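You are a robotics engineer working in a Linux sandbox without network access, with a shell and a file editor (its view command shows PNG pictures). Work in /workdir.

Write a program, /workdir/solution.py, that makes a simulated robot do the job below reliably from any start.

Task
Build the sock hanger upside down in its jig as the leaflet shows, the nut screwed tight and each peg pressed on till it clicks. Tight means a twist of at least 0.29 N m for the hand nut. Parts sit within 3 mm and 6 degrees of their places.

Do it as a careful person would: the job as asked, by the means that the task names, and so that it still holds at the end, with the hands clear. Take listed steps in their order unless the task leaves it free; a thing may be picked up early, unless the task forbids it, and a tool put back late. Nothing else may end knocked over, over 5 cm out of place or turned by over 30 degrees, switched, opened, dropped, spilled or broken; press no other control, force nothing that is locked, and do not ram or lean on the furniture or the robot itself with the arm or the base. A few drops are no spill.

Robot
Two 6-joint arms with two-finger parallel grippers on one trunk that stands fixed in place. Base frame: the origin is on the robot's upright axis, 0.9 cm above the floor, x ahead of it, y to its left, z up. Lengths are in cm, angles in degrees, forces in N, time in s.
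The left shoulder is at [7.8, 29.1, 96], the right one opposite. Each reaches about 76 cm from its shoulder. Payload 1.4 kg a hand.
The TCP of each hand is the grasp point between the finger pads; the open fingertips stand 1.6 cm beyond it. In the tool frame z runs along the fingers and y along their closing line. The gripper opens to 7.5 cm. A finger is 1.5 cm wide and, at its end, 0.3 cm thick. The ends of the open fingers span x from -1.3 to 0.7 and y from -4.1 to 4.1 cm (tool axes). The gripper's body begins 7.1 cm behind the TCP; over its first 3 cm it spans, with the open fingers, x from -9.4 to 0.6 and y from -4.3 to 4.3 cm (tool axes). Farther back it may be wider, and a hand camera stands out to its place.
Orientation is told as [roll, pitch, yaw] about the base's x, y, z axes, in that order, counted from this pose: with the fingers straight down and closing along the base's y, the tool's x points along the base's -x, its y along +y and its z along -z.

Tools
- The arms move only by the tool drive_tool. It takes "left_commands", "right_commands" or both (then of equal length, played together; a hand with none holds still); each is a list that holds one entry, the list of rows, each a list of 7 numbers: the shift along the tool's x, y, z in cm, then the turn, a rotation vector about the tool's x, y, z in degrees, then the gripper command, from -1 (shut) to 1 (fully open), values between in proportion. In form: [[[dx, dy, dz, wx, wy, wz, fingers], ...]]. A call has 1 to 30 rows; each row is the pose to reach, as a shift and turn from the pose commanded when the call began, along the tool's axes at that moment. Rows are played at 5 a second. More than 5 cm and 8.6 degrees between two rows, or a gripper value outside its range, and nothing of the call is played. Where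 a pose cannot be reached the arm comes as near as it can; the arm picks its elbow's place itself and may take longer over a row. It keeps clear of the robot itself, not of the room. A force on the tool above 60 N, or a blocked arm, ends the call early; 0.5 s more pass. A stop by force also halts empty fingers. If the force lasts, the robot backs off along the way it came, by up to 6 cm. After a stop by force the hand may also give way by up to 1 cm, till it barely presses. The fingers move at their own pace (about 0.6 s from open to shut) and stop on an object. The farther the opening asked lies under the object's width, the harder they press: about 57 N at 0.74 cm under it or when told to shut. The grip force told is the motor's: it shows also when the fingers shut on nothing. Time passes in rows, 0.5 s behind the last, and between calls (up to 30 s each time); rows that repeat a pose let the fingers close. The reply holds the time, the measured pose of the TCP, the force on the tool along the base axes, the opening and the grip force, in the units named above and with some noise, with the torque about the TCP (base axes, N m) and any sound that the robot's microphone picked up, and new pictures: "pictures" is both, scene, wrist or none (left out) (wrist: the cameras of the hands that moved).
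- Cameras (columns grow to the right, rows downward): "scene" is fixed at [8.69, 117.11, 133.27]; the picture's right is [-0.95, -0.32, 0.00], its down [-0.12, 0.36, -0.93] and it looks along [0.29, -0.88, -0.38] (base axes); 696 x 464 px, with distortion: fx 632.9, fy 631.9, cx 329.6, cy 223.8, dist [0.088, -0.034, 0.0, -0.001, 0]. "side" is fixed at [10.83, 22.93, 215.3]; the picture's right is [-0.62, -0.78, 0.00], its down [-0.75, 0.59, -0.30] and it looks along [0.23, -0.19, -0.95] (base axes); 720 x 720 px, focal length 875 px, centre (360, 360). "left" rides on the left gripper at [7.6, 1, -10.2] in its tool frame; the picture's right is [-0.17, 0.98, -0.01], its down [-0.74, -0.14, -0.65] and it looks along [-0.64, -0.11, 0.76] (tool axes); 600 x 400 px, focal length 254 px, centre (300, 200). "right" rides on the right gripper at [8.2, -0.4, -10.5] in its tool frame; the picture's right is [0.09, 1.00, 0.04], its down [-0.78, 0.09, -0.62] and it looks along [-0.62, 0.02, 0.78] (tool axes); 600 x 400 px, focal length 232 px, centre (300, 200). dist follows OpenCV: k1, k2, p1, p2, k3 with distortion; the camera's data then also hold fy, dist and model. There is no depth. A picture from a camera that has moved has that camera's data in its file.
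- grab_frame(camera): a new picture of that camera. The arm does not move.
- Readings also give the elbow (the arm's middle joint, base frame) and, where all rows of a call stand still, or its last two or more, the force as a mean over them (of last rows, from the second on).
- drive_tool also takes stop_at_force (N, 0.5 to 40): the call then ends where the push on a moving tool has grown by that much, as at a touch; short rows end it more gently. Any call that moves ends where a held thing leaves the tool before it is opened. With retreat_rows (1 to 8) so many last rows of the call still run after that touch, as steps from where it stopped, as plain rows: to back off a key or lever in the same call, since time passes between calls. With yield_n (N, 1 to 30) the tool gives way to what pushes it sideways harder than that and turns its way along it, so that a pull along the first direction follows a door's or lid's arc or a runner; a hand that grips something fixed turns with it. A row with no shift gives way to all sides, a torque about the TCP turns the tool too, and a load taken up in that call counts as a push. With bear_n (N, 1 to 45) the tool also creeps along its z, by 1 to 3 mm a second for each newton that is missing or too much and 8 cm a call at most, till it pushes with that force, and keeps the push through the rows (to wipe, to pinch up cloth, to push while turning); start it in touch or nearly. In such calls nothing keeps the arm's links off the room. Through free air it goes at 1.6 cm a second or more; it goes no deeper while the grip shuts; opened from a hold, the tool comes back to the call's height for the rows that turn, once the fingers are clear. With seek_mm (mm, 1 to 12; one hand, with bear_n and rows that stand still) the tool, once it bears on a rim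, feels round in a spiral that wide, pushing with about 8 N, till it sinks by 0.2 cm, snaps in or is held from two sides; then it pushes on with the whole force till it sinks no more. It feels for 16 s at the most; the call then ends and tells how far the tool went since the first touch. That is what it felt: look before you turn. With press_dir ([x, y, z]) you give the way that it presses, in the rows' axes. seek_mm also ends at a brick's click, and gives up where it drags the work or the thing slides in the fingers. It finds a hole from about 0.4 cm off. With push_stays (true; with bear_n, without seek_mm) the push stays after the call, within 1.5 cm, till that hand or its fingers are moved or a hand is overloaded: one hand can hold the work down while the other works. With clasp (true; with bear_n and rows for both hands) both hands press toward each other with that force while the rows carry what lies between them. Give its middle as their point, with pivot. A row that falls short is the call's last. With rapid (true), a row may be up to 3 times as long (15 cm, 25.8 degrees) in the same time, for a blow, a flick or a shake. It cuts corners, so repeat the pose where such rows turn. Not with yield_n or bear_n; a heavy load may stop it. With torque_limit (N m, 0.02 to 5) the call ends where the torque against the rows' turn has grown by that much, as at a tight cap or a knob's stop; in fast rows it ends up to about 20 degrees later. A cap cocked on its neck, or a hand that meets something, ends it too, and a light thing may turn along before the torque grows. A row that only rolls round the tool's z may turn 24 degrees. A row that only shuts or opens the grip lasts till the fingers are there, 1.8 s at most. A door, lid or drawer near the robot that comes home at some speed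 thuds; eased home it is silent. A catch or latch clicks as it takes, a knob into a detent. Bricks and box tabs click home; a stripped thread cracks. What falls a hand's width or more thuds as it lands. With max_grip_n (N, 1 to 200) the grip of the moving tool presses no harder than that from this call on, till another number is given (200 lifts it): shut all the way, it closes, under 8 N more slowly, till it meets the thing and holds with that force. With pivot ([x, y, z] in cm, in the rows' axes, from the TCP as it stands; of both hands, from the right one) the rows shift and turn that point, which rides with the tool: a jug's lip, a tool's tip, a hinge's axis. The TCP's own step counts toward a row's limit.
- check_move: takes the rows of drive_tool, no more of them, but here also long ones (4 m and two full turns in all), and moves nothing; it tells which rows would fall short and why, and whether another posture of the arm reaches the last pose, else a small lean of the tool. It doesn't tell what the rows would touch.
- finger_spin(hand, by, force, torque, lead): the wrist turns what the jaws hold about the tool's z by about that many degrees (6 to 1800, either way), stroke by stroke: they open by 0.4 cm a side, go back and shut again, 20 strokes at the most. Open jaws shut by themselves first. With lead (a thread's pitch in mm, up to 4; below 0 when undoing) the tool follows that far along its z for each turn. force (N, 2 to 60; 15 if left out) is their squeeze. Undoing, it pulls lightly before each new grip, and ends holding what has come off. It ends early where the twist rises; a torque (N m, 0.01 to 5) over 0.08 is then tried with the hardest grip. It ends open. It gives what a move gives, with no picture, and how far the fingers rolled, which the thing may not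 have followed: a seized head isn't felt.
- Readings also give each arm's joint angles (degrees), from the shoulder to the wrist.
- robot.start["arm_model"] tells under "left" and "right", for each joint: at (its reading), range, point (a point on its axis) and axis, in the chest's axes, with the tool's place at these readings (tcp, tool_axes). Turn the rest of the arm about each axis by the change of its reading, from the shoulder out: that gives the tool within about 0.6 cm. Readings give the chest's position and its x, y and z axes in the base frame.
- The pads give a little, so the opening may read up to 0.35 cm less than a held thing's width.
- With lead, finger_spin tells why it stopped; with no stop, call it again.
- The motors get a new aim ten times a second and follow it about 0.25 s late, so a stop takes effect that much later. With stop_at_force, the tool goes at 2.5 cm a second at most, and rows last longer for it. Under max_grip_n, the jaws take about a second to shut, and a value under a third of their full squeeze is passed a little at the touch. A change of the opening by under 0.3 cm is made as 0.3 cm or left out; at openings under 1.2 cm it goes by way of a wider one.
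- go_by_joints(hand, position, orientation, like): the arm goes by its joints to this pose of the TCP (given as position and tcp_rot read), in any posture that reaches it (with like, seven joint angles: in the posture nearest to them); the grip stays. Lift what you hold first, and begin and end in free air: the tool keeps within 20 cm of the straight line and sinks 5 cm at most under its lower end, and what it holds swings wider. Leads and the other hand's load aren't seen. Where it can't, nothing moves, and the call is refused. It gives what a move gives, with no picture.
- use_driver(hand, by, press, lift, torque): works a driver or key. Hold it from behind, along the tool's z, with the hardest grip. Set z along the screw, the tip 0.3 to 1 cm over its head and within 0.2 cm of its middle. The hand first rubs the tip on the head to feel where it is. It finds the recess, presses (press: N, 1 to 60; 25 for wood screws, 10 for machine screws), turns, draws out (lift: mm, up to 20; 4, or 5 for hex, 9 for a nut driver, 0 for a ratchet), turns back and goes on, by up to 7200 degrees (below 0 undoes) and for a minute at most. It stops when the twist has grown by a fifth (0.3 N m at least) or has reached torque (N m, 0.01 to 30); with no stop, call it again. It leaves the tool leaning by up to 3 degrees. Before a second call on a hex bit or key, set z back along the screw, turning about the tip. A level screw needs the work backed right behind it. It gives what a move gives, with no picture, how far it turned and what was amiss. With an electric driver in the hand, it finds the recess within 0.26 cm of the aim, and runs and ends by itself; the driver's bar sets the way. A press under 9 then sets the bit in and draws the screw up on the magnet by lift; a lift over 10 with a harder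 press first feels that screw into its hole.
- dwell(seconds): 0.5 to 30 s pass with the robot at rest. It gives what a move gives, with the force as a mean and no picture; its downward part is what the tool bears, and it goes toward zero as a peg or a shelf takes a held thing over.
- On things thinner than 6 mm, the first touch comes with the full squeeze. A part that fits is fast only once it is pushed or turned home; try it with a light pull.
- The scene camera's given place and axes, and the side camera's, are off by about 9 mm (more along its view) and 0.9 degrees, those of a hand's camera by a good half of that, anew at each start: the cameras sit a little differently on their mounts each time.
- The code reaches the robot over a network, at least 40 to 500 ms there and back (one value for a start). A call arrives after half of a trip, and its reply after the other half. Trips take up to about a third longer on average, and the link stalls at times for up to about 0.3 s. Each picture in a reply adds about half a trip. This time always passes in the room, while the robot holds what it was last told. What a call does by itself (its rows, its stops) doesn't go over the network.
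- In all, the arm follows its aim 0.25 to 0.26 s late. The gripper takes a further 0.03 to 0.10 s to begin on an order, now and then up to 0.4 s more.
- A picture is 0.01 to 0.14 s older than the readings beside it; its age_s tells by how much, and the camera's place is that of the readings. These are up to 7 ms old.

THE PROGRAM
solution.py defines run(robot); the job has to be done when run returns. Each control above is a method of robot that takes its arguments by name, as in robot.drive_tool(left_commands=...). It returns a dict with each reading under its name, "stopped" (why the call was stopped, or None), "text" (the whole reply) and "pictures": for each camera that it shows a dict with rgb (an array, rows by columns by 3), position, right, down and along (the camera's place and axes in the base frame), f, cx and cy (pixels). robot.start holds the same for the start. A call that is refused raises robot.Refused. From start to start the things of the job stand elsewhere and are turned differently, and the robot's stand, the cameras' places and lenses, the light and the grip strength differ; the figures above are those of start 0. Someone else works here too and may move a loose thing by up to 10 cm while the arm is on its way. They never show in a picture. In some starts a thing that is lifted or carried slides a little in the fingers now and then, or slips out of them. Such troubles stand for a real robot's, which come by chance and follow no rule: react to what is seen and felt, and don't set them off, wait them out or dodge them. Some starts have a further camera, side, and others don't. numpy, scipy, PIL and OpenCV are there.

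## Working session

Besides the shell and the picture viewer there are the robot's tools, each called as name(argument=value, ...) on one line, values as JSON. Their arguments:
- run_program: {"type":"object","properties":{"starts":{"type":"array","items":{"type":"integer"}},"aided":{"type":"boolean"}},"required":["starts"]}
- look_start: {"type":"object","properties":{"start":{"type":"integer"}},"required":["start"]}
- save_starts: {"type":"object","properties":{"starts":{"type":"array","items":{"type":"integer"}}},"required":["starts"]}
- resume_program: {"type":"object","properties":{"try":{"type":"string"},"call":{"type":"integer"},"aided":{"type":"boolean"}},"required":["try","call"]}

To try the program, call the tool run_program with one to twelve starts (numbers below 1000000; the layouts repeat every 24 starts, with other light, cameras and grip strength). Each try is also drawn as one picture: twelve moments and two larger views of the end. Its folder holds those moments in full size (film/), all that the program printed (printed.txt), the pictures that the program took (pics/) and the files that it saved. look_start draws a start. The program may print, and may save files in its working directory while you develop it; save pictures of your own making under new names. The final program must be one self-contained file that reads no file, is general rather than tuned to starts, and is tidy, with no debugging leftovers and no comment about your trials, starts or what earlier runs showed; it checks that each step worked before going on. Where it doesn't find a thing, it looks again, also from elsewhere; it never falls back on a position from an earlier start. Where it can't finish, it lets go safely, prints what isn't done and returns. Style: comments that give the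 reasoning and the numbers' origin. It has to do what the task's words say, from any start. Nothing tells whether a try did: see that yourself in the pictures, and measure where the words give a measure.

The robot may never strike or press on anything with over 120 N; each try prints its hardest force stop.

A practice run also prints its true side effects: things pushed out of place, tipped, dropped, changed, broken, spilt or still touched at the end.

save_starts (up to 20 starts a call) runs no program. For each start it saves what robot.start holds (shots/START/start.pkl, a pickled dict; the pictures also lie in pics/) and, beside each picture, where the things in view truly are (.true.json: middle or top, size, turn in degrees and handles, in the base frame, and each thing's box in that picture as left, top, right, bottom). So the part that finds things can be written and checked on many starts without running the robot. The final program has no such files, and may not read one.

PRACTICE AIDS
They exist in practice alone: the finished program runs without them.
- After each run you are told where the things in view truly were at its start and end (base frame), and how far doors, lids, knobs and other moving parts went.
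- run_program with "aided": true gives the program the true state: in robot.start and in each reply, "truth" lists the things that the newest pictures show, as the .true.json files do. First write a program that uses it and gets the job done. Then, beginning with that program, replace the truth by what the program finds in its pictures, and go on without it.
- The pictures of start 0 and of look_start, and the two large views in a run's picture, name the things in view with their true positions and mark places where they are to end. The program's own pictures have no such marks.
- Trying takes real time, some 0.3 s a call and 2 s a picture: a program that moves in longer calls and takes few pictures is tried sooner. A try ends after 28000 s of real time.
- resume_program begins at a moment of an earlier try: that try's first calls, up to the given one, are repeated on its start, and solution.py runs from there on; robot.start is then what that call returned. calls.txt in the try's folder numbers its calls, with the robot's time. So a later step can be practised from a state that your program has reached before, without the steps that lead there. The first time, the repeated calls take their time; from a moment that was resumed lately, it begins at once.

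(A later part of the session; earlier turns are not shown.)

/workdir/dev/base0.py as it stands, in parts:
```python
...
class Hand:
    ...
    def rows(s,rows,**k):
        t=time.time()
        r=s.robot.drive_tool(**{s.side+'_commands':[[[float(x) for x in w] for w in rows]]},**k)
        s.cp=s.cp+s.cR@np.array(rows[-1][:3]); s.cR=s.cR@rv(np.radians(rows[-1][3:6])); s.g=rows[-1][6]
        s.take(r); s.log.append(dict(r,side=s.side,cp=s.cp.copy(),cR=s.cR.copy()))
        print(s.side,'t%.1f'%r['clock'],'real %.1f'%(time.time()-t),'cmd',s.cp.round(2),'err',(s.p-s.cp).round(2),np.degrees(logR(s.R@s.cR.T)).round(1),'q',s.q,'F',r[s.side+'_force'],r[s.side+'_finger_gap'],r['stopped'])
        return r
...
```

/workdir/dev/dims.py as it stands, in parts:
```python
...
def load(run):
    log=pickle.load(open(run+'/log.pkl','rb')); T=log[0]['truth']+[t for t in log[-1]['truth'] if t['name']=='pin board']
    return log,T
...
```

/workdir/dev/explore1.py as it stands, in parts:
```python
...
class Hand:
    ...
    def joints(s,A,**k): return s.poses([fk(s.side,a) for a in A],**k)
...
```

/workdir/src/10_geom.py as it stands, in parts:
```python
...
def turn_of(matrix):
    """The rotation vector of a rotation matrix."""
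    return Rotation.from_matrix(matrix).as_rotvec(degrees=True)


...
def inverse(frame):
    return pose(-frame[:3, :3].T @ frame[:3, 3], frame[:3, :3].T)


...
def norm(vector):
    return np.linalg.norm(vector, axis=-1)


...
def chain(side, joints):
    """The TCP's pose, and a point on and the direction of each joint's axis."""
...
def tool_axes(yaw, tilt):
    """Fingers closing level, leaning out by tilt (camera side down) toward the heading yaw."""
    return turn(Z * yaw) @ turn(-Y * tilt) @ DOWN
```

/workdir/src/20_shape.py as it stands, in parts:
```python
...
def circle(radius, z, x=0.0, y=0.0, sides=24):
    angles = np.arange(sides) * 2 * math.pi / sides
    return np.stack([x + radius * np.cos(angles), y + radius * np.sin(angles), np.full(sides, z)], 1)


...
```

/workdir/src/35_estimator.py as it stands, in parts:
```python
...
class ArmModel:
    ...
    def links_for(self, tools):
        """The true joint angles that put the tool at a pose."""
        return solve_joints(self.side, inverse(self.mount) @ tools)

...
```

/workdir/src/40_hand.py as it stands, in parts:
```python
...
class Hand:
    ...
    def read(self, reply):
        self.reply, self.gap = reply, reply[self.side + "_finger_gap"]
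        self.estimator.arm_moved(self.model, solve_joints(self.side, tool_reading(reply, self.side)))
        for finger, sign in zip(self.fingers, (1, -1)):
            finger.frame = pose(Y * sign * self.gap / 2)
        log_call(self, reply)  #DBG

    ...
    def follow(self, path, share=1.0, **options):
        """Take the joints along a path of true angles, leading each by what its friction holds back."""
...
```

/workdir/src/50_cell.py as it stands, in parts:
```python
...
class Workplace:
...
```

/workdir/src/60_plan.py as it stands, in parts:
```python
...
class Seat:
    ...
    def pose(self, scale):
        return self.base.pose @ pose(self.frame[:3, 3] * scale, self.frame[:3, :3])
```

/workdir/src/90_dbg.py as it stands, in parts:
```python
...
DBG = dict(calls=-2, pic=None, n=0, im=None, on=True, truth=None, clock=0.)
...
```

```bash
cd /workdir && cat src/90_dbg.py dev/exp_truth.py dev/exp1.py dev/exp1_run.py dev/build.py dev/offline.py dev/v.py dev/lib.py dev/unpick.py
```

```text
def draw_fit(im, fit, k, org=(0, 0)):
    if not hasattr(fit, 'dbg'): return
    pixels, normals, misses, left, found, trust, hits = fit.dbg
    if len(pixels) != len(fit.border): return
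    for p, n, m, l, h, b in zip(pixels, normals, misses, left, hits, fit.border):
        q = (p + n * (m - l) + .5 - org) * k - .5
        cv2.circle(im, (int(q[0] * 8), int(q[1] * 8)), 6 if k < 2.5 else 9, ((0, 255, 0) if b else (255, 255, 0)) if h else ((0, 0, 255) if b else (255, 0, 255)), -1, cv2.LINE_AA, 3)


def crop_fit(fit, size=400, more=()):
    pic = fit.picture
    px = fit.dbg[0] if hasattr(fit, 'dbg') else pic.project(fit.thing.position[None])[0]
    c = (px.min(0) + px.max(0)) / 2; r = max((px.max(0) - px.min(0)).max() / 2 + 8, 25)
    k = size / (2 * r); org = c - r + .5
    M = np.array([[k, 0, (.5 - org[0]) * k - .5], [0, k, (.5 - org[1]) * k - .5]])
    im = cv2.warpAffine(np.clip(pic.rgb[..., ::-1], 0, 255).astype(np.uint8), M, (size, size), flags=cv2.INTER_CUBIC)
    for f in (fit, *more): draw_fit(im, f, k, org)
    return im




import os, pickle, time, sys
np.set_printoptions(precision=2, suppress=True, linewidth=250)
DBG = dict(calls=-2, pic=None, n=0, im=None, on=True, truth=None, clock=0.)


def dbg(*a):
    if DBG['on']: print(*a, file=open('dbg.txt', 'a'))


def log_call(hand, r):
    DBG['calls'] += 1; DBG['truth'] = r.get('truth'); DBG['clock'] = r['clock']
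    ex = [l for l in r['text'].split('\n') if l.strip() and not l.startswith(('left_', 'right_', 'chest', 'clock', 'left joints allow', 'right joints allow', 'pictures', 'picture'))]
    f = sys._getframe(2); names = []
    while f and len(names) < 4: names.append(f.f_code.co_name); f = f.f_back
    if hasattr(hand, 'aim'):
        dbg('   .', 't%.1f' % r['clock'], hand.side[0], '<'.join(n for n in names if n not in ('play', 'follow')), hand.model.pose[:3, 3], 'lag', (hand.aim - hand.model.joints).round(1), 'F', r[hand.side + '_force'], 'gap', hand.gap, r['stopped'] or '', ex or '')


def flush_pic():
    if DBG['im'] is not None:
        os.makedirs('v', exist_ok=True); cv2.imwrite('v/%03d.jpg' % DBG['n'], DBG['im'], [cv2.IMWRITE_JPEG_QUALITY, 88])


def log_fit(hand, picture, fit):
    if not DBG['on']: return
    if DBG['pic'] is not picture:
        flush_pic(); DBG['pic'] = picture; DBG['n'] += 1
        DBG['im'] = cv2.resize(np.clip(picture.rgb[..., ::-1], 0, 255).astype(np.uint8), None, fx=2, fy=2, interpolation=cv2.INTER_CUBIC)
    if fit is not None and fit.outline > 15:
        draw_fit(DBG['im'], fit, 2)
        dbg('      v%d' % DBG['n'], fit.thing.kind, fit.thing.material, 'sup %.2f out %.0f shown %.2f sur %.1f' % (fit.support, fit.outline, fit.shown, fit.surprise), fit.change)


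NAMES = dict(arm='hanger arm', disc='clamp disc', nut='hand nut', peg='swivel peg', hub='hanger hub', board='pin board')
MIDS = dict(arm=1.02, disc=0.41, nut=1.27, peg=2.68, hub=-1.63, board=0.8)


def truth_of(thing, scale, frame=None):
    if not DBG['truth'] or thing.kind not in NAMES: return ''
    frame = thing.pose if frame is None else frame
    c = apply(frame, Z * MIDS[thing.kind] * scale)
    L = [t for t in DBG['truth'] if t['name'] == NAMES[thing.kind]]
    if not L: return ''
    t = min(L, key=lambda t: norm(t['centre'] - c))
    return 'TRUE-est %s tilt %s/%.0f yaw %s/%.0f foot %s' % (t['centre'] - c, t['tilt'], angle_between(frame[:3, 2], Z), t['yaw'], heading(frame[:3, 0]), t['foot_top_z'])


def from_truth(W, truth, hubt=None):
    E = W.estimator
    A = [t for t in truth if t['name'] == 'hanger arm']; tz = min(a['foot_top_z'][0] for a in A); E.scale = sc = A[0]['size'][0] / 14.4; E.covariance[0, 0] = 0.004**2
    h = hubt or [t for t in truth if t['name'] == 'hanger hub'][0]
    W.jig = Thing('jig', SHAPES['jig'], 'wood', pose([*h['centre'][:2], tz], turn(Z * (h['yaw'] + 45)))); E.put(W.jig, [.03, .03, .03, .01, .01, .3])
    W.hub = Thing('hub', SHAPES['hub'], 'white', W.jig.pose @ pose(Z * DECK * sc)); W.hub.mounted = True; E.put(W.hub, [.1, .1, .05, .1, .1, 1], W.jig)
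    pegs = []
    for t in truth:
        c = np.array(t['centre']); n = t['name']; f = pose([*c[:2], t['foot_top_z'][0]], turn(Z * t['yaw'])); sg = [.05, .05, .04, .05, .05, .5]
        for kind, mat in (('arm', 'teal'), ('disc', 'orange'), ('nut', 'dark'), ('board', 'wood')):
            if n == NAMES[kind]: E.put(Thing(kind, SHAPES[kind], mat, f), sg)
        if n == 'swivel peg': pegs.append(t)
    W.ground = np.vstack([apply(t.pose, np.vstack(t.shape.corners) * sc)[:, :2] for t in E.things] + [[t['centre'][:2] for t in pegs]])
    return pegs


def peg_from_truth(W, hand, pic, t):
    c = np.array(t['centre']); best = None
    if not pic.contains(c, 15): return
    for mat in ('yellow', 'blue', 'red'):
        if likeness(pic.sample(pic.project(c[None, None] + np.random.randn(1, 40, 3) * .3)[0]), mat).mean() < 0.25: continue
        for k in range(4):
            ax = turn(Z * (t['yaw'] + 90 * k)) @ turn(Y * t['tilt'])
            for ax in (ax, ax @ turn(Z * 90)):
                t2 = Thing('peg', SHAPES['peg'], mat, pose(c - ax[:, 2] * 2.68 * W.scale, ax)); f = W.estimator.fit(hand.model, pic, t2, W.screens(), np.array([.05, .05, .05, 1, 1, 1]))
                if f.shown > 0.8 and (best is None or f.support > best.support): best = f
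    if best and best.support > 0.75:
        W.estimator.put(best.thing, [.08, .08, .08, 2, 2, 2]); return best.thing


def pick(W, leg):
    hand, part, grasp = leg.hand, leg.part, leg.grasp
    dbg('PICK', part.kind, part.material, hand.side, grasp.label, part.position)
    tool = lambda: bearings(part)[leg.bearing] @ grasp.tool
    W.travel(hand, hand.model.links_for(nudged(tool(), Z * 3.5)), grasp.width * W.scale + SPARE, True)
    W.look(hand, hand.fingers + [part, W.jig])
    hand.move(nudged(tool(), Z * 1.4)); hand.settle(nudged(tool(), Z * 1.3), within=0.2)
    W.look(hand, [part])
    hand.move(tool()); hand.settle(tool(), within=0.1)
    dbg('  at grasp err', hand.model.pose[:3, 3] - tool()[:3, 3], truth_of(part, W.scale))
    hand.grip(0); hand.grip(0)
    part.frame, part.holder, hand.held = inverse(hand.model.pose) @ part.pose, hand.model, part
    W.estimator.put(part, [.15, .15, .15, 3, 3, 3])
    hand.move(nudged(hand.model.pose, Z * 3.5), picture=True)
    W.look(hand, [part]); dbg('  lifted gap', hand.gap, truth_of(part, W.scale))


def seat_tool(W, leg, rise, off=(0, 0, 0)):
    part = leg.part; goal = leg.seat.pose(W.scale)
    if part.kind != 'arm':
        now = (leg.end @ part.frame)[:3, :3]; goal = pose(goal[:3, 3], turn(swing(now[:, 2], goal[:3, 2])) @ now)
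    return nudged(goal, Z * rise + off) @ inverse(part.frame)


def miss(W, leg):
    p = X * ARM_HOLE * W.scale if leg.part.kind == 'arm' else 0 * X
    return apply(leg.part.pose, p) - apply(leg.seat.pose(W.scale), p)


def hover(W, leg, rise, off=np.zeros(3)):
    hand, part = leg.hand, leg.part
    W.travel(hand, hand.model.links_for(seat_tool(W, leg, rise + 1.0, off)), picture=True)
    W.estimator.loosen(part, [.05, .02, .05, .3, 2, .3])
    W.look(hand, [part, leg.seat.base, W.jig])
    p = apply(part.frame, X * ARM_HOLE * W.scale if part.kind == 'arm' else 0 * X)
    for i in range(3):
        hand.move(seat_tool(W, leg, rise, off)); hand.settle(seat_tool(W, leg, rise, off), p)
        W.look(hand, [part, leg.seat.base]); dbg('  hover', miss(W, leg), truth_of(part, W.scale))
        if norm((miss(W, leg) - off)[:2]) < 0.08: break


def release(W, leg, mounted=True):
    hand, part = leg.hand, leg.part
    hand.play([hand.model.joints]); fr = part.pose
    hand.grip(leg.grasp.width * W.scale + SPARE); hand.grip(hand.opening)
    part.frame, part.holder, hand.held, part.mounted = fr, None, None, mounted
    W.estimator.put(part, [.1, .1, .2, 2, 2, 2])
    hand.move(nudged(hand.model.pose, Z * 3.5), picture=True)
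    W.look(hand, [W.hub, part])
    dbg('  released', miss(W, leg) if mounted else '', truth_of(part, W.scale), '| hub', truth_of(W.hub, W.scale))
    if mounted: leg.seat.part = part


def press(W, leg, forces):
    hand, part = leg.hand, leg.part
    for F in forces:
        hand.play([hand.model.joints + hand.push_offset(part.position if part.kind != 'arm' else apply(hand.model.pose, Z), -Z * F)])
        dbg('  press', F, miss(W, leg), truth_of(part, W.scale))
        if 'click' in hand.reply['text']: break


def bring(W, P, parts, seats):
    for i in range(5):
        legs = [l for l in (P.plan(p, seats, False) for p in parts) if l and l.cost < 12] or [l for l in (P.plan(p, seats, True) for p in parts) if l]
        leg = min(legs, key=lambda l: l.cost); dbg('PLAN', leg.cost, leg.seat is not None)
        pick(W, leg)
        if leg.seat: return leg
        W.travel(leg.hand, leg.hand.model.links_for(nudged(leg.end, Z * 2))); leg.hand.move(nudged(leg.end, Z * .1)); leg.hand.settle(nudged(leg.end, Z * .1), within=0.15); release(W, leg, False)
        parts = [leg.part]


def save(W, name, *more):
    rb = W.hands[0].robot
    for h in W.hands: h.robot = None
    import types
    m = sys.modules.setdefault(Thing.__module__, types.ModuleType(Thing.__module__))
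    for k, v in globals().items():
        if isinstance(v, type) and v.__module__ == Thing.__module__: setattr(m, k, v)
    pickle.dump((W, *more), open(name + '.pkl', 'wb')); dbg('SAVED', name, 'clock', DBG['clock'])
    for h in W.hands: h.robot = rb


def restore(robot, path):
    import types
    m = sys.modules.setdefault(Thing.__module__, types.ModuleType(Thing.__module__))
    for k, v in globals().items():
        if isinstance(v, type) and v.__module__ == Thing.__module__: setattr(m, k, v)
    W, *more = pickle.load(open(path, 'rb'))
    for h in W.hands: h.robot = robot
    return (W, *more)


def begin(robot):
    W = Workplace(robot); L, R = W.hands
    T = robot.start['truth']
    for h in W.hands: W.calibrate(h)
    if not any(t['name'] == 'hanger hub' for t in T):
        R.play([R.aim], picture=True); T = T + [t for t in R.reply['truth'] if t['name'] == 'hanger hub']
    pegs = from_truth(W, T)
    for h, sg in ((L, 1), (R, -1)):
        for p, yaw, tilt in (((34, 25 * sg, 97), -40 * sg, 0), ((45, 12 * sg, 97), -20 * sg, 25), ((48, 35 * sg, 95), 20 * sg, 20)):
            h.follow([h.model.links_for(pose(p, tool_axes(yaw, tilt)))], opening=7.5, picture=True)
            pic = h.picture()
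            for t in list(W.things): W.track(h, pic, t)
            pegs = [t for t in pegs if not peg_from_truth(W, h, pic, t)]
        W.travel(h, h.park)
    dbg('pegs missed', len(pegs), [a.errors for a in W.estimator.arms])
    return W


def loose(W, kind, mat=None):
    return [t for t in W.things if t.kind == kind and not t.mounted and mat in (None, t.material)]


def seek(W, leg, mm=6, n=5):
    hand = leg.hand; t = DBG['clock']
    hand.play([hand.model.joints + hand.push_offset(apply(hand.model.pose, Z), -Z * 2)])
    try: hand.play([hand.aim] * 2, bear_n=n, seek_mm=mm, press_dir=[float(v) for v in -hand.model.pose[2, :3]])
    except Setback as e: pass
    dbg('  SEEK', '%.1fs' % (DBG['clock'] - t), miss(W, leg), truth_of(leg.part, W.scale), hand.reply['stopped'], [l for l in hand.reply['text'].split('\n') if not l.startswith(('left', 'right', 'chest', 'clock'))])
    hand.aim, hand.strayed = hand.model.joints + hand.push_offset(apply(hand.model.pose, Z), -Z * 3), True


def run(robot):
    try:
        W = begin(robot); P = Planner(W)
        seats = [Seat('arm', 'teal', W.hub, pose(axes=turn(Z * 90 * k)) @ pose(X * (PIN_RADIUS - ARM_HOLE))) for k in range(4)]
        def fix(leg):
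            leg.part.frame = leg.seat.pose(W.scale); W.estimator.put(leg.part, [.05, .05, .03, .3, .3, 1], leg.seat.base); W.look(leg.hand, [leg.part])
        def down(leg, rises):
            for rise in rises:
                leg.hand.move(seat_tool(W, leg, rise)); dbg('  down', rise, miss(W, leg), truth_of(leg.part, W.scale))
        for k in range(2):
            leg = bring(W, P, loose(W, 'arm'), [s for s in seats if not s.part])
            hover(W, leg, 1.6, np.array([0.25, 0, 0]))
            down(leg, (0.8, 0.5))
            if miss(W, leg)[2] > 0.8: seek(W, leg)
            release(W, leg); fix(leg)
        save(W, 'arms', seats)
        k = 0
        for colour in ('yellow', 'blue'):
            studs = [Seat('peg', colour, s.part, pose((ARM_STUDS[colour], 0, ARM_HEIGHT))) for s in seats if s.part]
            for i in range(2):
                leg = bring(W, P, loose(W, 'peg', colour), [s for s in studs if not s.part]); dbg(P.way)
                save(W, 'peg%d' % k, seats, leg); k += 1
                hover(W, leg, 1.5)
                down(leg, (0.8, 0.4))
                press(W, leg, [5, 7])
                if miss(W, leg)[2] > 0.75: seek(W, leg)
                press(W, leg, [10, 13, 16, 20, 25, 30])
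                release(W, leg)
    finally:
        flush_pic()
import glob,sys,re
final='final' in sys.argv
extra=[a for a in sys.argv[1:] if a.endswith('.py')]
out=[]
for f in sorted(glob.glob('/workdir/src/*.py'))+extra:
    if final and '_dbg' in f: continue
    for l in open(f):
        if final and l.rstrip().endswith('#DBG'): continue
        out.append(l)
s=''.join(out).rstrip()+'\n'
compile(s,'solution.py','exec')
open('/workdir/solution.py','w').write(s); print(s.count('\n'),'lines')
exec(open('/workdir/dev/lib.py').read())
for f in ('exp_truth','exp1'): exec(open(f'/workdir/dev/{f}.py').read())
DBG['on']=False
class FakeRobot:
    def __init__(s,n): s.start=pickle.load(open(f'/workdir/shots/{n}/start.pkl','rb'))
AT=pickle.load(open('/workdir/dev/alltruth.pkl','rb'))
if __name__=='__main__':
  for n in (3,0):
    W=Workplace(FakeRobot(n)); from_truth(W,AT[n]); P=Planner(W)
    for h in W.hands: W.estimator.arm_moved(h.model,h.park.copy())
    seats = [Seat('arm', 'teal', W.hub, pose(axes=turn(Z * 90 * k)) @ pose(X * (PIN_RADIUS - ARM_HOLE))) for k in range(4)]
    for s in seats:
        t=time.time(); l=P.plan(loose(W,'arm')[0],[s],True); print(l and round(l.cost,1),l and P.way,time.time()-t)
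    t=time.time(); print(W.route(l.hand,l.hand.model.links_for(nudged(l.end,Z*3)),3),time.time()-t)
import sys,cv2,glob; sys.path.insert(0,'/workdir/dev')
from mont import mont
# v.py cols scale run:idx[:x,y,w,h] ...   (crop in the picture's own pixels)
cols=int(sys.argv[1]); sc=float(sys.argv[2]); ims=[];lab=[];run=None;crop=None
for a in sys.argv[3:]:
    if '_' in a: run=glob.glob(f'/workdir/runs/*{a.replace("_","_start")}')[0]; continue
    if ',' in a: crop=[2*int(v) for v in a.split(',')]; continue
    im=cv2.imread(f'{run}/v/{int(a):03d}.jpg')
    if crop: x,y,w,h=crop; im=im[y:y+h,x:x+w]
    ims.append(cv2.resize(im,None,fx=sc/2,fy=sc/2,interpolation=cv2.INTER_CUBIC if sc>2 else cv2.INTER_AREA)); lab.append(run[-11:]+' '+a)
mont(ims,cols,'/workdir/pics/m.png',lab)
import glob,pickle,sys,os,time
os.environ.setdefault('OPENBLAS_NUM_THREADS','1')
sys.path.insert(0,'/workdir/dev')
for _f in sorted(glob.glob('/workdir/src/*.py')):
    exec(compile(open(_f).read(),_f,'exec'))
from mont import mont
np.set_printoptions(precision=2,suppress=True,linewidth=200)
class U(pickle.Unpickler):
    def find_class(s,m,n): return globals()[n] if m.startswith('<') else super().find_class(m,n)
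def unpick(p): return U(open(p,'rb')).load()
```

View /workdir/start0/pics/000_side.png

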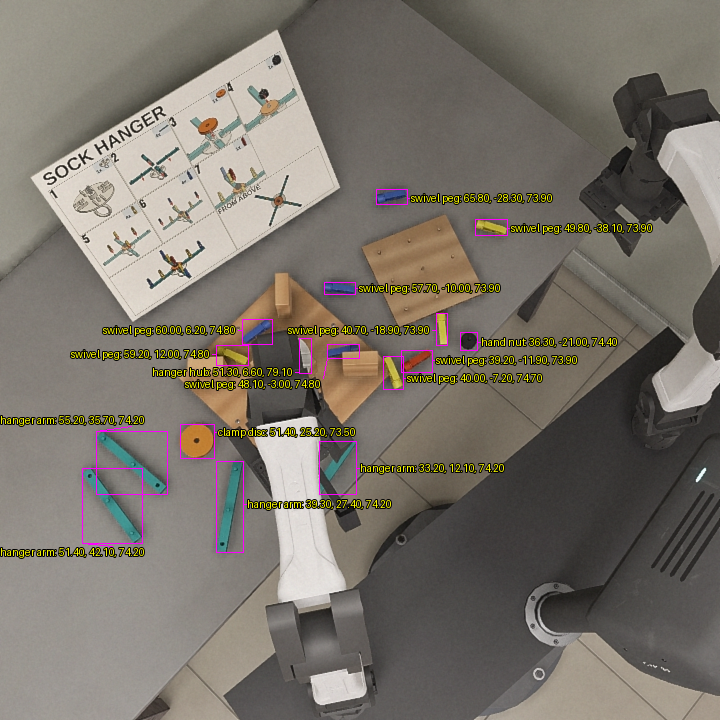

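```bash
cd /workdir && grep -v "^   " runs/011_start3/dbg.txt | cut -c1-260 | tail -70
```

```text
pegs missed 1 [array([ 0.43, -0.07, -0.16,  0.51, -0.21,  0.01,  0.08,  0.07, -0.67,  0.21, -0.36, -0.15,  0.02,  0.21,  0.5 ,  0.33,  0.07,  0.08, -0.  ,  0.07,  0.03, -0.06,  0.18,  0.03,  0.02,  0.07,  0.15,  0.08, -0.  , -0.  , -0.  , -0.  , -0.  , -0.  ])
PLAN 1.5925681348638272 True
PICK arm teal right (-2.4, 0.22, 0, 34) [41.11 18.08 74.61]
  at grasp err [0.12 0.1  0.26] TRUE-est [-0.01  0.03  0.  ] tilt 0/0 yaw 93.0/93 foot [74.6, 76.7]
  lifted gap 1.39 TRUE-est [ 0.07  0.15 -0.07] tilt 0/1 yaw 94.0/94 foot [77.1, 79.2]
  hover [0.13 0.1  1.46] TRUE-est [ 0.07 -0.14 -0.06] tilt 0/1 yaw -42.0/-42 foot [83.2, 85.3]
  hover [0.23 0.08 1.28] TRUE-est [ 0.09 -0.11 -0.01] tilt 0/0 yaw -42.0/-42 foot [83.2, 85.2]
  down 0.8 [0.24 0.07 1.19] TRUE-est [ 0.1  -0.09 -0.07] tilt 1/1 yaw -42.0/-42 foot [83.1, 85.2]
  down 0.5 [0.19 0.08 1.04] TRUE-est [ 0.14 -0.11  0.07] tilt 1/1 yaw -42.0/-42 foot [83.1, 85.2]
  SEEK 19.3s [ 0.35 -0.06  1.04] TRUE-est [0.13 0.05 0.  ] tilt 3/2 yaw -41.0/-41 foot [83.0, 85.2] None ['the right tool went since the first touch: [0.09, 0.03, -0.01]']
  released [ 0.39 -0.06  1.08] TRUE-est [-0.59 -0.64 -0.66] tilt 17/3 yaw -38.0/-41 foot [82.0, 85.1] | hub TRUE-est [-0.    0.    0.01] tilt 0/0 yaw -87.0/-42 foot [75.8, 85.0]
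PLAN 1.7980382126623855 True
PICK arm teal right (-2.4, 0.22, 180, 0) [38.6   3.42 74.6 ]
  at grasp err [ 0.01 -0.04 -0.04] TRUE-est [-0.02 -0.02  0.03] tilt 0/0 yaw 167.0/167 foot [74.6, 76.7]
  lifted gap 1.4 TRUE-est [ 0.09 -0.1   0.1 ] tilt 0/2 yaw 167.0/167 foot [77.7, 79.7]
  hover [0.33 0.08 1.53] TRUE-est [-0.04 -0.03  0.13] tilt 1/0 yaw 138.0/138 foot [83.5, 85.8]
  hover [ 0.14 -0.01  1.4 ] TRUE-est [-0.06 -0.05  0.15] tilt 2/0 yaw 138.0/138 foot [83.4, 85.7]
  hover [0.26 0.02 1.5 ] TRUE-est [-0.07  0.03  0.16] tilt 1/0 yaw 138.0/138 foot [83.5, 85.8]
  down 0.8 [-0.02 -0.06  0.71] TRUE-est [-0.01 -0.01  0.14] tilt 2/0 yaw 138.0/138 foot [82.7, 85.0]
  down 0.5 [0.05 0.   0.67] TRUE-est [-0.06 -0.06  0.2 ] tilt 1/0 yaw 138.0/138 foot [82.7, 84.9]
  released [-0.08 -0.02  0.19] TRUE-est [-0.   -0.03  0.06] tilt 0/1 yaw 137.0/137 foot [82.0, 84.1] | hub TRUE-est [-0.   -0.09 -0.01] tilt 0/0 yaw -86.0/-42 foot [75.8, 85.0]
SAVED arms clock 134.3
PLAN 2.5187362332061385 True
PICK peg yellow right (2.85, -0.47, 0, -24) [ 35.95 -26.4   75.44]
  at grasp err [ 0.    0.02 -0.04] TRUE-est [ 0.07 -0.02  0.06] tilt 93/95 yaw -108.0/175 foot [74.4, 76.3]
  lifted gap 1.3 TRUE-est [0.09 0.01 0.04] tilt 93/93 yaw -108.0/-164 foot [77.9, 79.7]
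[('r', (2.85, -0.47, 0, -24), array([ 36., -26.]), 1.9), ('r', (2.85, -0.47, 0, -24), array([ 51., -17.]), 0.6)]
SAVED peg0 clock 148.9
  hover [-0.05  0.05  1.45] TRUE-est [-0.28 -0.18  0.05] tilt 2/0 yaw -102.0/-17 foot [84.5, 89.7]
  down 0.8 [0.28 0.12 1.28] TRUE-est [-0.27 -0.04  0.22] tilt 3/1 yaw -102.0/-17 foot [84.5, 89.7]
  down 0.4 [0.51 0.24 1.25] TRUE-est [-0.27 -0.04  0.25] tilt 3/2 yaw -102.0/-17 foot [84.5, 89.8]
  press 5 [0.51 0.28 1.2 ] TRUE-est [-0.17 -0.07  0.3 ] tilt 4/2 yaw -102.0/-17 foot [84.4, 89.7]
  press 7 [0.47 0.3  1.13] TRUE-est [-0.14 -0.1   0.37] tilt 4/2 yaw -102.0/-17 foot [84.4, 89.7]
  SEEK 11.7s [-0.26 -0.79 -3.94] TRUE-est [-0.17 -0.09  0.25] tilt 4/3 yaw -102.0/-17 foot [79.2, 84.6] stopped in row 2 (right hand): it sank and bears again, or is held from two sides; the commanded pose is now the measured one ['the right tool went since th
  press 10 [-0.33 -0.71 -4.14] TRUE-est [-0.11 -0.17  0.44] tilt 4/2 yaw -102.0/-17 foot [79.2, 84.6]
  press 13 [-0.43 -0.71 -4.3 ] TRUE-est [-0.13 -0.17  0.61] tilt 4/2 yaw -102.0/-17 foot [79.2, 84.6]
  press 16 [-0.53 -0.71 -4.44] TRUE-est [-0.04 -0.16  0.74] tilt 4/2 yaw -103.0/-17 foot [79.2, 84.6]
  press 20 [-0.69 -0.68 -4.66] TRUE-est [ 0.1  -0.17  0.97] tilt 4/2 yaw -103.0/-17 foot [79.2, 84.5]
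  press 25 [-1.09 -0.71 -5.31] TRUE-est [ 0.45 -0.22  1.51] tilt 5/2 yaw -103.0/-17 foot [79.1, 84.5]
```

```bash
cd /workdir && cat > dev/exp2.py <<'EOF'


def both(robot, H, aims, **o):
    cmd = {}
    for h, A in zip(H, aims):
        s = inverse(chain(h.side, h.aim)[0]); rows = []
        for a in A:
            m = s @ chain(h.side, a)[0]; rows.append([float(v) for v in (*m[:3, 3], *turn_of(m[:3, :3]), 1)])
        h.aim = A[-1]; cmd[h.side + '_commands'] = [rows]
    r = robot.drive_tool(**cmd, **o)
    for h in H: h.read(r)
    return r


def run(robot):
    DBG['on'] = False
    W = Workplace(robot); H = W.hands; rng = np.random.default_rng(int(robot.start['left_position'][0] * 100))
    L = np.array([.4, 1.45, 1.2, 1.3, 1.0, .9]); log = []
    for h, sg, tilt in zip(H, (1, -1), (10, 50)):
        h.follow([h.model.links_for(pose((42 + tilt / 6, 20 * sg, 93), tool_axes(-15 * sg, tilt)))])
    for i in range(110):
        mode = (0, 0, 0, 1)[i % 4]
        q = [h.model.joints.copy() for h in H]
        A = [L * rng.choice([-1, 1], 6) * (rng.uniform(0.8, 2.6, 6) if mode == 0 else rng.uniform(0.7, 1.7, 6)) * (rng.random(6) < 0.4) * (1.4, 1, 1, 1, 1, 1) for h in H]
        r = both(robot, H, [[a + b] * (1 + mode) + [a] for a, b in zip(q, A)])
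        for k, h in enumerate(H): log.append((k, mode, q[k], A[k], h.model.joints - q[k], r[h.side + '_force'], r[h.side + '_moment'], r['clock']))
    pickle.dump(log, open('log.pkl', 'wb'))
EOF
python dev/build.py dev/exp2.py
```

```text
1302 lines
```

run_program(starts=[3,5], aided=true)

```text
start 3: the program crashed; ended at 150 s after 109 calls; force stops 0; side effects: none; picture: runs/012_start3/film.png
truly, at the start (base frame, cm): hanger arm middle [31.9, 18.1, 75.6], turned -89.0 degrees; hanger arm middle [41.1, 18.1, 75.6], turned 93.0 degrees; hanger arm middle [27.2, 2.9, 75.6], turned -84.0 degrees; hanger arm middle [38.6, 3.4, 75.6], turned 167.0 degrees; clamp disc middle [61.9, 6.8, 75.0], turned 38.0 degrees; swivel peg middle [38.4, -27.2, 75.3], turned -108.0 degrees; swivel peg middle [58.3, -43.1, 75.3], turned 177.0 degrees; swivel peg middle [51.4, -36.0, 75.7], turned -6.0 degrees; swivel peg middle [64.4, -17.1, 75.3], turned 169.0 degrees; swivel peg middle [63.9, -12.8, 75.3], turned 7.0 degrees; swivel peg middle [52.9, -52.1, 75.3], turned -111.0 degrees; swivel peg middle [29.8, -27.2, 75.3], turned 75.0 degrees; swivel peg middle [36.1, -32.9, 76.2], turned -38.0 degrees; hand nut middle [66.4, -32.5, 75.9], turned 64.0 degrees; swivel peg middle [32.5, -37.6, 75.3], turned 175.0 degrees; hanger hub middle [45.4, -12.1, 80.4], turned -87.0 degrees
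truly, at the end (base frame, cm): hanger arm middle [31.9, 18.1, 75.6], turned -89.0 degrees; hanger arm middle [41.1, 18.1, 75.6], turned 93.0 degrees; hanger arm middle [27.2, 2.9, 75.6], turned -84.0 degrees; hanger arm middle [38.6, 3.4, 75.6], turned 167.0 degrees; clamp disc middle [61.9, 6.8, 75.0], turned 38.0 degrees; swivel peg middle [38.4, -27.2, 75.3], turned -108.0 degrees; swivel peg middle [58.3, -43.1, 75.3], turned 177.0 degrees; swivel peg middle [51.4, -36.0, 75.7], turned -6.0 degrees; swivel peg middle [64.4, -17.1, 75.3], turned 169.0 degrees; swivel peg middle [63.9, -12.8, 75.3], turned 7.0 degrees; swivel peg middle [52.9, -52.1, 75.3], turned -111.0 degrees; swivel peg middle [29.8, -27.2, 75.3], turned 75.0 degrees; swivel peg middle [36.1, -32.9, 76.2], turned -38.0 degrees; hand nut middle [66.4, -32.5, 75.9], turned 64.0 degrees; swivel peg middle [32.5, -37.6, 75.3], turned 175.0 degrees; hanger hub middle [45.4, -12.1, 80.4], turned -87.0 degrees
Traceback (most recent call last):
  File "solution.py", line 1300, in run
    r = both(robot, H, [[a + b] * (1 + mode) + [a] for a, b in zip(q, A)])
  File "solution.py", line 1285, in both
    r = robot.drive_tool(**cmd, **o)
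Refused: row 1 steps farther than a row can; nothing moved

start 5: the program crashed; ended at 83 s after 73 calls; force stops 0; side effects: none; picture: runs/012_start5/film.png
truly, at the start (base frame, cm): hanger arm middle [21.6, 17.2, 74.8], turned -89.0 degrees; hanger arm middle [32.6, 8.6, 74.8], turned 7.0 degrees; hanger arm middle [39.1, 17.3, 74.8], turned -62.0 degrees; hanger arm middle [32.3, 27.8, 74.8], turned -90.0 degrees; clamp disc middle [55.8, -14.6, 74.1], turned -15.0 degrees; swivel peg middle [27.6, -40.9, 74.9], turned 177.0 degrees; swivel peg middle [56.8, -20.9, 74.5], turned 29.0 degrees; swivel peg middle [42.1, -36.6, 75.4], turned -56.0 degrees; swivel peg middle [53.5, -33.9, 74.5], turned -70.0 degrees; swivel peg middle [25.9, -14.6, 75.4], turned 179.0 degrees; swivel peg middle [26.5, -8.9, 75.5], turned -97.0 degrees; swivel peg middle [31.6, -50.7, 74.5], turned -101.0 degrees; swivel peg middle [47.3, -33.6, 74.9], turned 11.0 degrees; hand nut middle [26.3, -0.3, 76.0], turned 60.0 degrees; swivel peg middle [42.8, -40.8, 75.4], turned -24.0 degrees; hanger hub middle [38.9, -7.7, 79.9], turned -91.0 degrees
truly, at the end (base frame, cm): hanger arm middle [21.6, 17.2, 74.8], turned -89.0 degrees; hanger arm middle [32.6, 8.6, 74.8], turned 7.0 degrees; hanger arm middle [39.1, 17.3, 74.8], turned -62.0 degrees; hanger arm middle [32.3, 27.8, 74.8], turned -90.0 degrees; clamp disc middle [55.8, -14.6, 74.1], turned -15.0 degrees; swivel peg middle [27.6, -40.9, 74.9], turned 177.0 degrees; swivel peg middle [56.8, -20.9, 74.5], turned 29.0 degrees; swivel peg middle [42.1, -36.6, 75.4], turned -56.0 degrees; swivel peg middle [53.5, -33.9, 74.5], turned -70.0 degrees; swivel peg middle [25.9, -14.6, 75.4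], turned 179.0 degrees; swivel peg middle [26.5, -8.9, 75.5], turned -97.0 degrees; swivel peg middle [31.6, -50.7, 74.5], turned -101.0 degrees; swivel peg middle [47.3, -33.6, 74.9], turned 11.0 degrees; hand nut middle [26.3, -0.3, 76.0], turned 60.0 degrees; swivel peg middle [42.8, -40.8, 75.4], turned -24.0 degrees; hanger hub middle [38.9, -7.7, 79.9], turned -91.0 degrees
Traceback (most recent call last):
  File "solution.py", line 1300, in run
    r = both(robot, H, [[a + b] * (1 + mode) + [a] for a, b in zip(q, A)])
  File "solution.py", line 1285, in both
    r = robot.drive_tool(**cmd, **o)
Refused: row 1 steps farther than a row can; nothing moved
```

```bash
cd /workdir && python - <<'EOF'
s=open('dev/exp2.py').read()
s=s.replace("""        r = both(robot, H, [[a + b]""","""        if any(norm(chain(h.side, a + b)[0][:3, 3] - chain(h.side, c)[0][:3, 3]) > 4.8 or np.abs(b[1:4].sum()) > 6 for h, a, b in zip(H, q, A) for c in (a, h.aim)): continue
        r = both(robot, H, [[a + b]""").replace("    pickle.dump(log","        pickle.dump(log")
open('dev/exp2.py','w').write(s)
EOF
python dev/build.py dev/exp2.py
```

```text
1303 lines
```

run_program(starts=[3,5], aided=true)

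```text
start 3: the program ran to its end; ended at 148 s after 107 calls; force stops 0; side effects: none; picture: runs/013_start3/film.png
truly, at the start (base frame, cm): hanger arm middle [31.9, 18.1, 75.6], turned -89.0 degrees; hanger arm middle [41.1, 18.1, 75.6], turned 93.0 degrees; hanger arm middle [27.2, 2.9, 75.6], turned -84.0 degrees; hanger arm middle [38.6, 3.4, 75.6], turned 167.0 degrees; clamp disc middle [61.9, 6.8, 75.0], turned 38.0 degrees; swivel peg middle [38.4, -27.2, 75.3], turned -108.0 degrees; swivel peg middle [58.3, -43.1, 75.3], turned 177.0 degrees; swivel peg middle [51.4, -36.0, 75.7], turned -6.0 degrees; swivel peg middle [64.4, -17.1, 75.3], turned 169.0 degrees; swivel peg middle [63.9, -12.8, 75.3], turned 7.0 degrees; swivel peg middle [52.9, -52.1, 75.3], turned -111.0 degrees; swivel peg middle [29.8, -27.2, 75.3], turned 75.0 degrees; swivel peg middle [36.1, -32.9, 76.2], turned -38.0 degrees; hand nut middle [66.4, -32.5, 75.9], turned 64.0 degrees; swivel peg middle [32.5, -37.6, 75.3], turned 175.0 degrees; hanger hub middle [45.4, -12.1, 80.4], turned -87.0 degrees
truly, at the end (base frame, cm): hanger arm middle [31.9, 18.1, 75.6], turned -89.0 degrees; hanger arm middle [41.1, 18.1, 75.6], turned 93.0 degrees; hanger arm middle [27.2, 2.9, 75.6], turned -84.0 degrees; hanger arm middle [38.6, 3.4, 75.6], turned 167.0 degrees; clamp disc middle [61.9, 6.8, 75.0], turned 38.0 degrees; swivel peg middle [38.4, -27.2, 75.3], turned -108.0 degrees; swivel peg middle [58.3, -43.1, 75.3], turned 177.0 degrees; swivel peg middle [51.4, -36.0, 75.7], turned -6.0 degrees; swivel peg middle [64.4, -17.1, 75.3], turned 169.0 degrees; swivel peg middle [63.9, -12.8, 75.3], turned 7.0 degrees; swivel peg middle [52.9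, -52.1, 75.3], turned -111.0 degrees; swivel peg middle [29.8, -27.2, 75.3], turned 75.0 degrees; swivel peg middle [36.1, -32.9, 76.2], turned -38.0 degrees; hand nut middle [66.4, -32.5, 75.9], turned 64.0 degrees; swivel peg middle [32.5, -37.6, 75.3], turned 175.0 degrees; hanger hub middle [45.4, -12.1, 80.4], turned -87.0 degrees

start 5: the program ran to its end; ended at 123 s after 108 calls; force stops 0; side effects: none; picture: runs/013_start5/film.png
truly, at the start (base frame, cm): hanger arm middle [21.6, 17.2, 74.8], turned -89.0 degrees; hanger arm middle [32.6, 8.6, 74.8], turned 7.0 degrees; hanger arm middle [39.1, 17.3, 74.8], turned -62.0 degrees; hanger arm middle [32.3, 27.8, 74.8], turned -90.0 degrees; clamp disc middle [55.8, -14.6, 74.1], turned -15.0 degrees; swivel peg middle [27.6, -40.9, 74.9], turned 177.0 degrees; swivel peg middle [56.8, -20.9, 74.5], turned 29.0 degrees; swivel peg middle [42.1, -36.6, 75.4], turned -56.0 degrees; swivel peg middle [53.5, -33.9, 74.5], turned -70.0 degrees; swivel peg middle [25.9, -14.6, 75.4], turned 179.0 degrees; swivel peg middle [26.5, -8.9, 75.5], turned -97.0 degrees; swivel peg middle [31.6, -50.7, 74.5], turned -101.0 degrees; swivel peg middle [47.3, -33.6, 74.9], turned 11.0 degrees; hand nut middle [26.3, -0.3, 76.0], turned 60.0 degrees; swivel peg middle [42.8, -40.8, 75.4], turned -24.0 degrees; hanger hub middle [38.9, -7.7, 79.9], turned -91.0 degrees
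truly, at the end (base frame, cm): hanger arm middle [21.6, 17.2, 74.8], turned -89.0 degrees; hanger arm middle [32.6, 8.6, 74.8], turned 7.0 degrees; hanger arm middle [39.1, 17.3, 74.8], turned -62.0 degrees; hanger arm middle [32.3, 27.8, 74.8], turned -90.0 degrees; clamp disc middle [55.8, -14.6, 74.1], turned -15.0 degrees; swivel peg middle [27.6, -40.9, 74.9], turned 177.0 degrees; swivel peg middle [56.8, -20.9, 74.5], turned 29.0 degrees; swivel peg middle [42.1, -36.6, 75.4], turned -56.0 degrees; swivel peg middle [53.5, -33.9, 74.5], turned -70.0 degrees; swivel peg middle [25.9, -14.6, 75.4], turned 179.0 degrees; swivel peg middle [26.5, -8.9, 75.5], turned -97.0 degrees; swivel peg middle [31.6, -50.7, 74.5], turned -101.0 degrees; swivel peg middle [47.3, -33.6, 74.9], turned 11.0 degrees; hand nut middle [26.3, -0.3, 76.0], turned 60.0 degrees; swivel peg middle [42.8, -40.8, 75.4], turned -24.0 degrees; hanger hub middle [38.9, -7.7, 79.9], turned -91.0 degrees
```

```bash
cd /workdir && python -c "import matplotlib" ; cat > dev/plot.py <<'EOF'
import numpy as np,cv2
def plot(series,xr,yr,size=(420,330),title='',grid=(1,1)):
    im=np.full((size[1],size[0],3),255,np.uint8)
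    f=lambda x,y:(int((x-xr[0])/(xr[1]-xr[0])*size[0]),int((yr[1]-y)/(yr[1]-yr[0])*size[1]))
    for x in np.arange(np.ceil(xr[0]/grid[0])*grid[0],xr[1],grid[0]): cv2.line(im,f(x,yr[0]),f(x,yr[1]),(150,)*3 if abs(x)<1e-9 else (225,)*3,1)
    for y in np.arange(np.ceil(yr[0]/grid[1])*grid[1],yr[1],grid[1]): cv2.line(im,f(xr[0],y),f(xr[1],y),(150,)*3 if abs(y)<1e-9 else (225,)*3,1)
    for X,Y,c in series:
        for x,y in zip(X,Y): cv2.circle(im,f(x,y),2,c,-1,cv2.LINE_AA)
    cv2.putText(im,title,(5,15),0,.5,(0,0,0),1); cv2.rectangle(im,(0,0),(size[0]-1,size[1]-1),(0,0,0),1)
    return im
EOF
python - <<'EOF'
import pickle,numpy as np,cv2,sys
sys.path.insert(0,'dev'); from plot import plot
np.set_printoptions(precision=3,suppress=True,linewidth=200)
D={s:pickle.load(open(f'runs/013_start{s}/log.pkl','rb')) for s in (3,5)}
ims=[]
cols={(3,0):(255,0,0),(3,1):(255,160,0),(5,0):(0,0,255),(5,1):(0,160,255)}
for j in range(6):
    ser=[]
    for (s,k),c in cols.items():
        for mode in (0,1):
            L=[l for l in D[s][2:] if l[0]==k and l[1]==mode]
            ser.append(([l[3][j] for l in L],[l[4][j] for l in L],c if mode==0 else (0,170,0)))
    ims.append(plot(ser,(-4,4) if j else (-2,2),(-1.2,1.2),title=f'J{j+1}',grid=(1,.2)))
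    z=np.array([l[4][j] for s in D for l in D[s][2:] if l[3][j]==0]); print(j+1,'idle: pct50/90/99',np.percentile(np.abs(z),[50,90,99]))
cv2.imwrite('pics/m.png',np.vstack([np.hstack(ims[:3]),np.hstack(ims[3:])]))
EOF
```

```text
1 idle: pct50/90/99 [0.036 0.096 0.169]
2 idle: pct50/90/99 [0.018 0.066 0.097]
3 idle: pct50/90/99 [0.026 0.092 0.248]
4 idle: pct50/90/99 [0.026 0.11  0.171]
5 idle: pct50/90/99 [0.022 0.102 0.161]
6 idle: pct50/90/99 [0.028 0.075 0.126]Traceback (most recent call last):
  File "<string>", line 1, in <module>
    import matplotlib
ModuleNotFoundError: No module named 'matplotlib'
```

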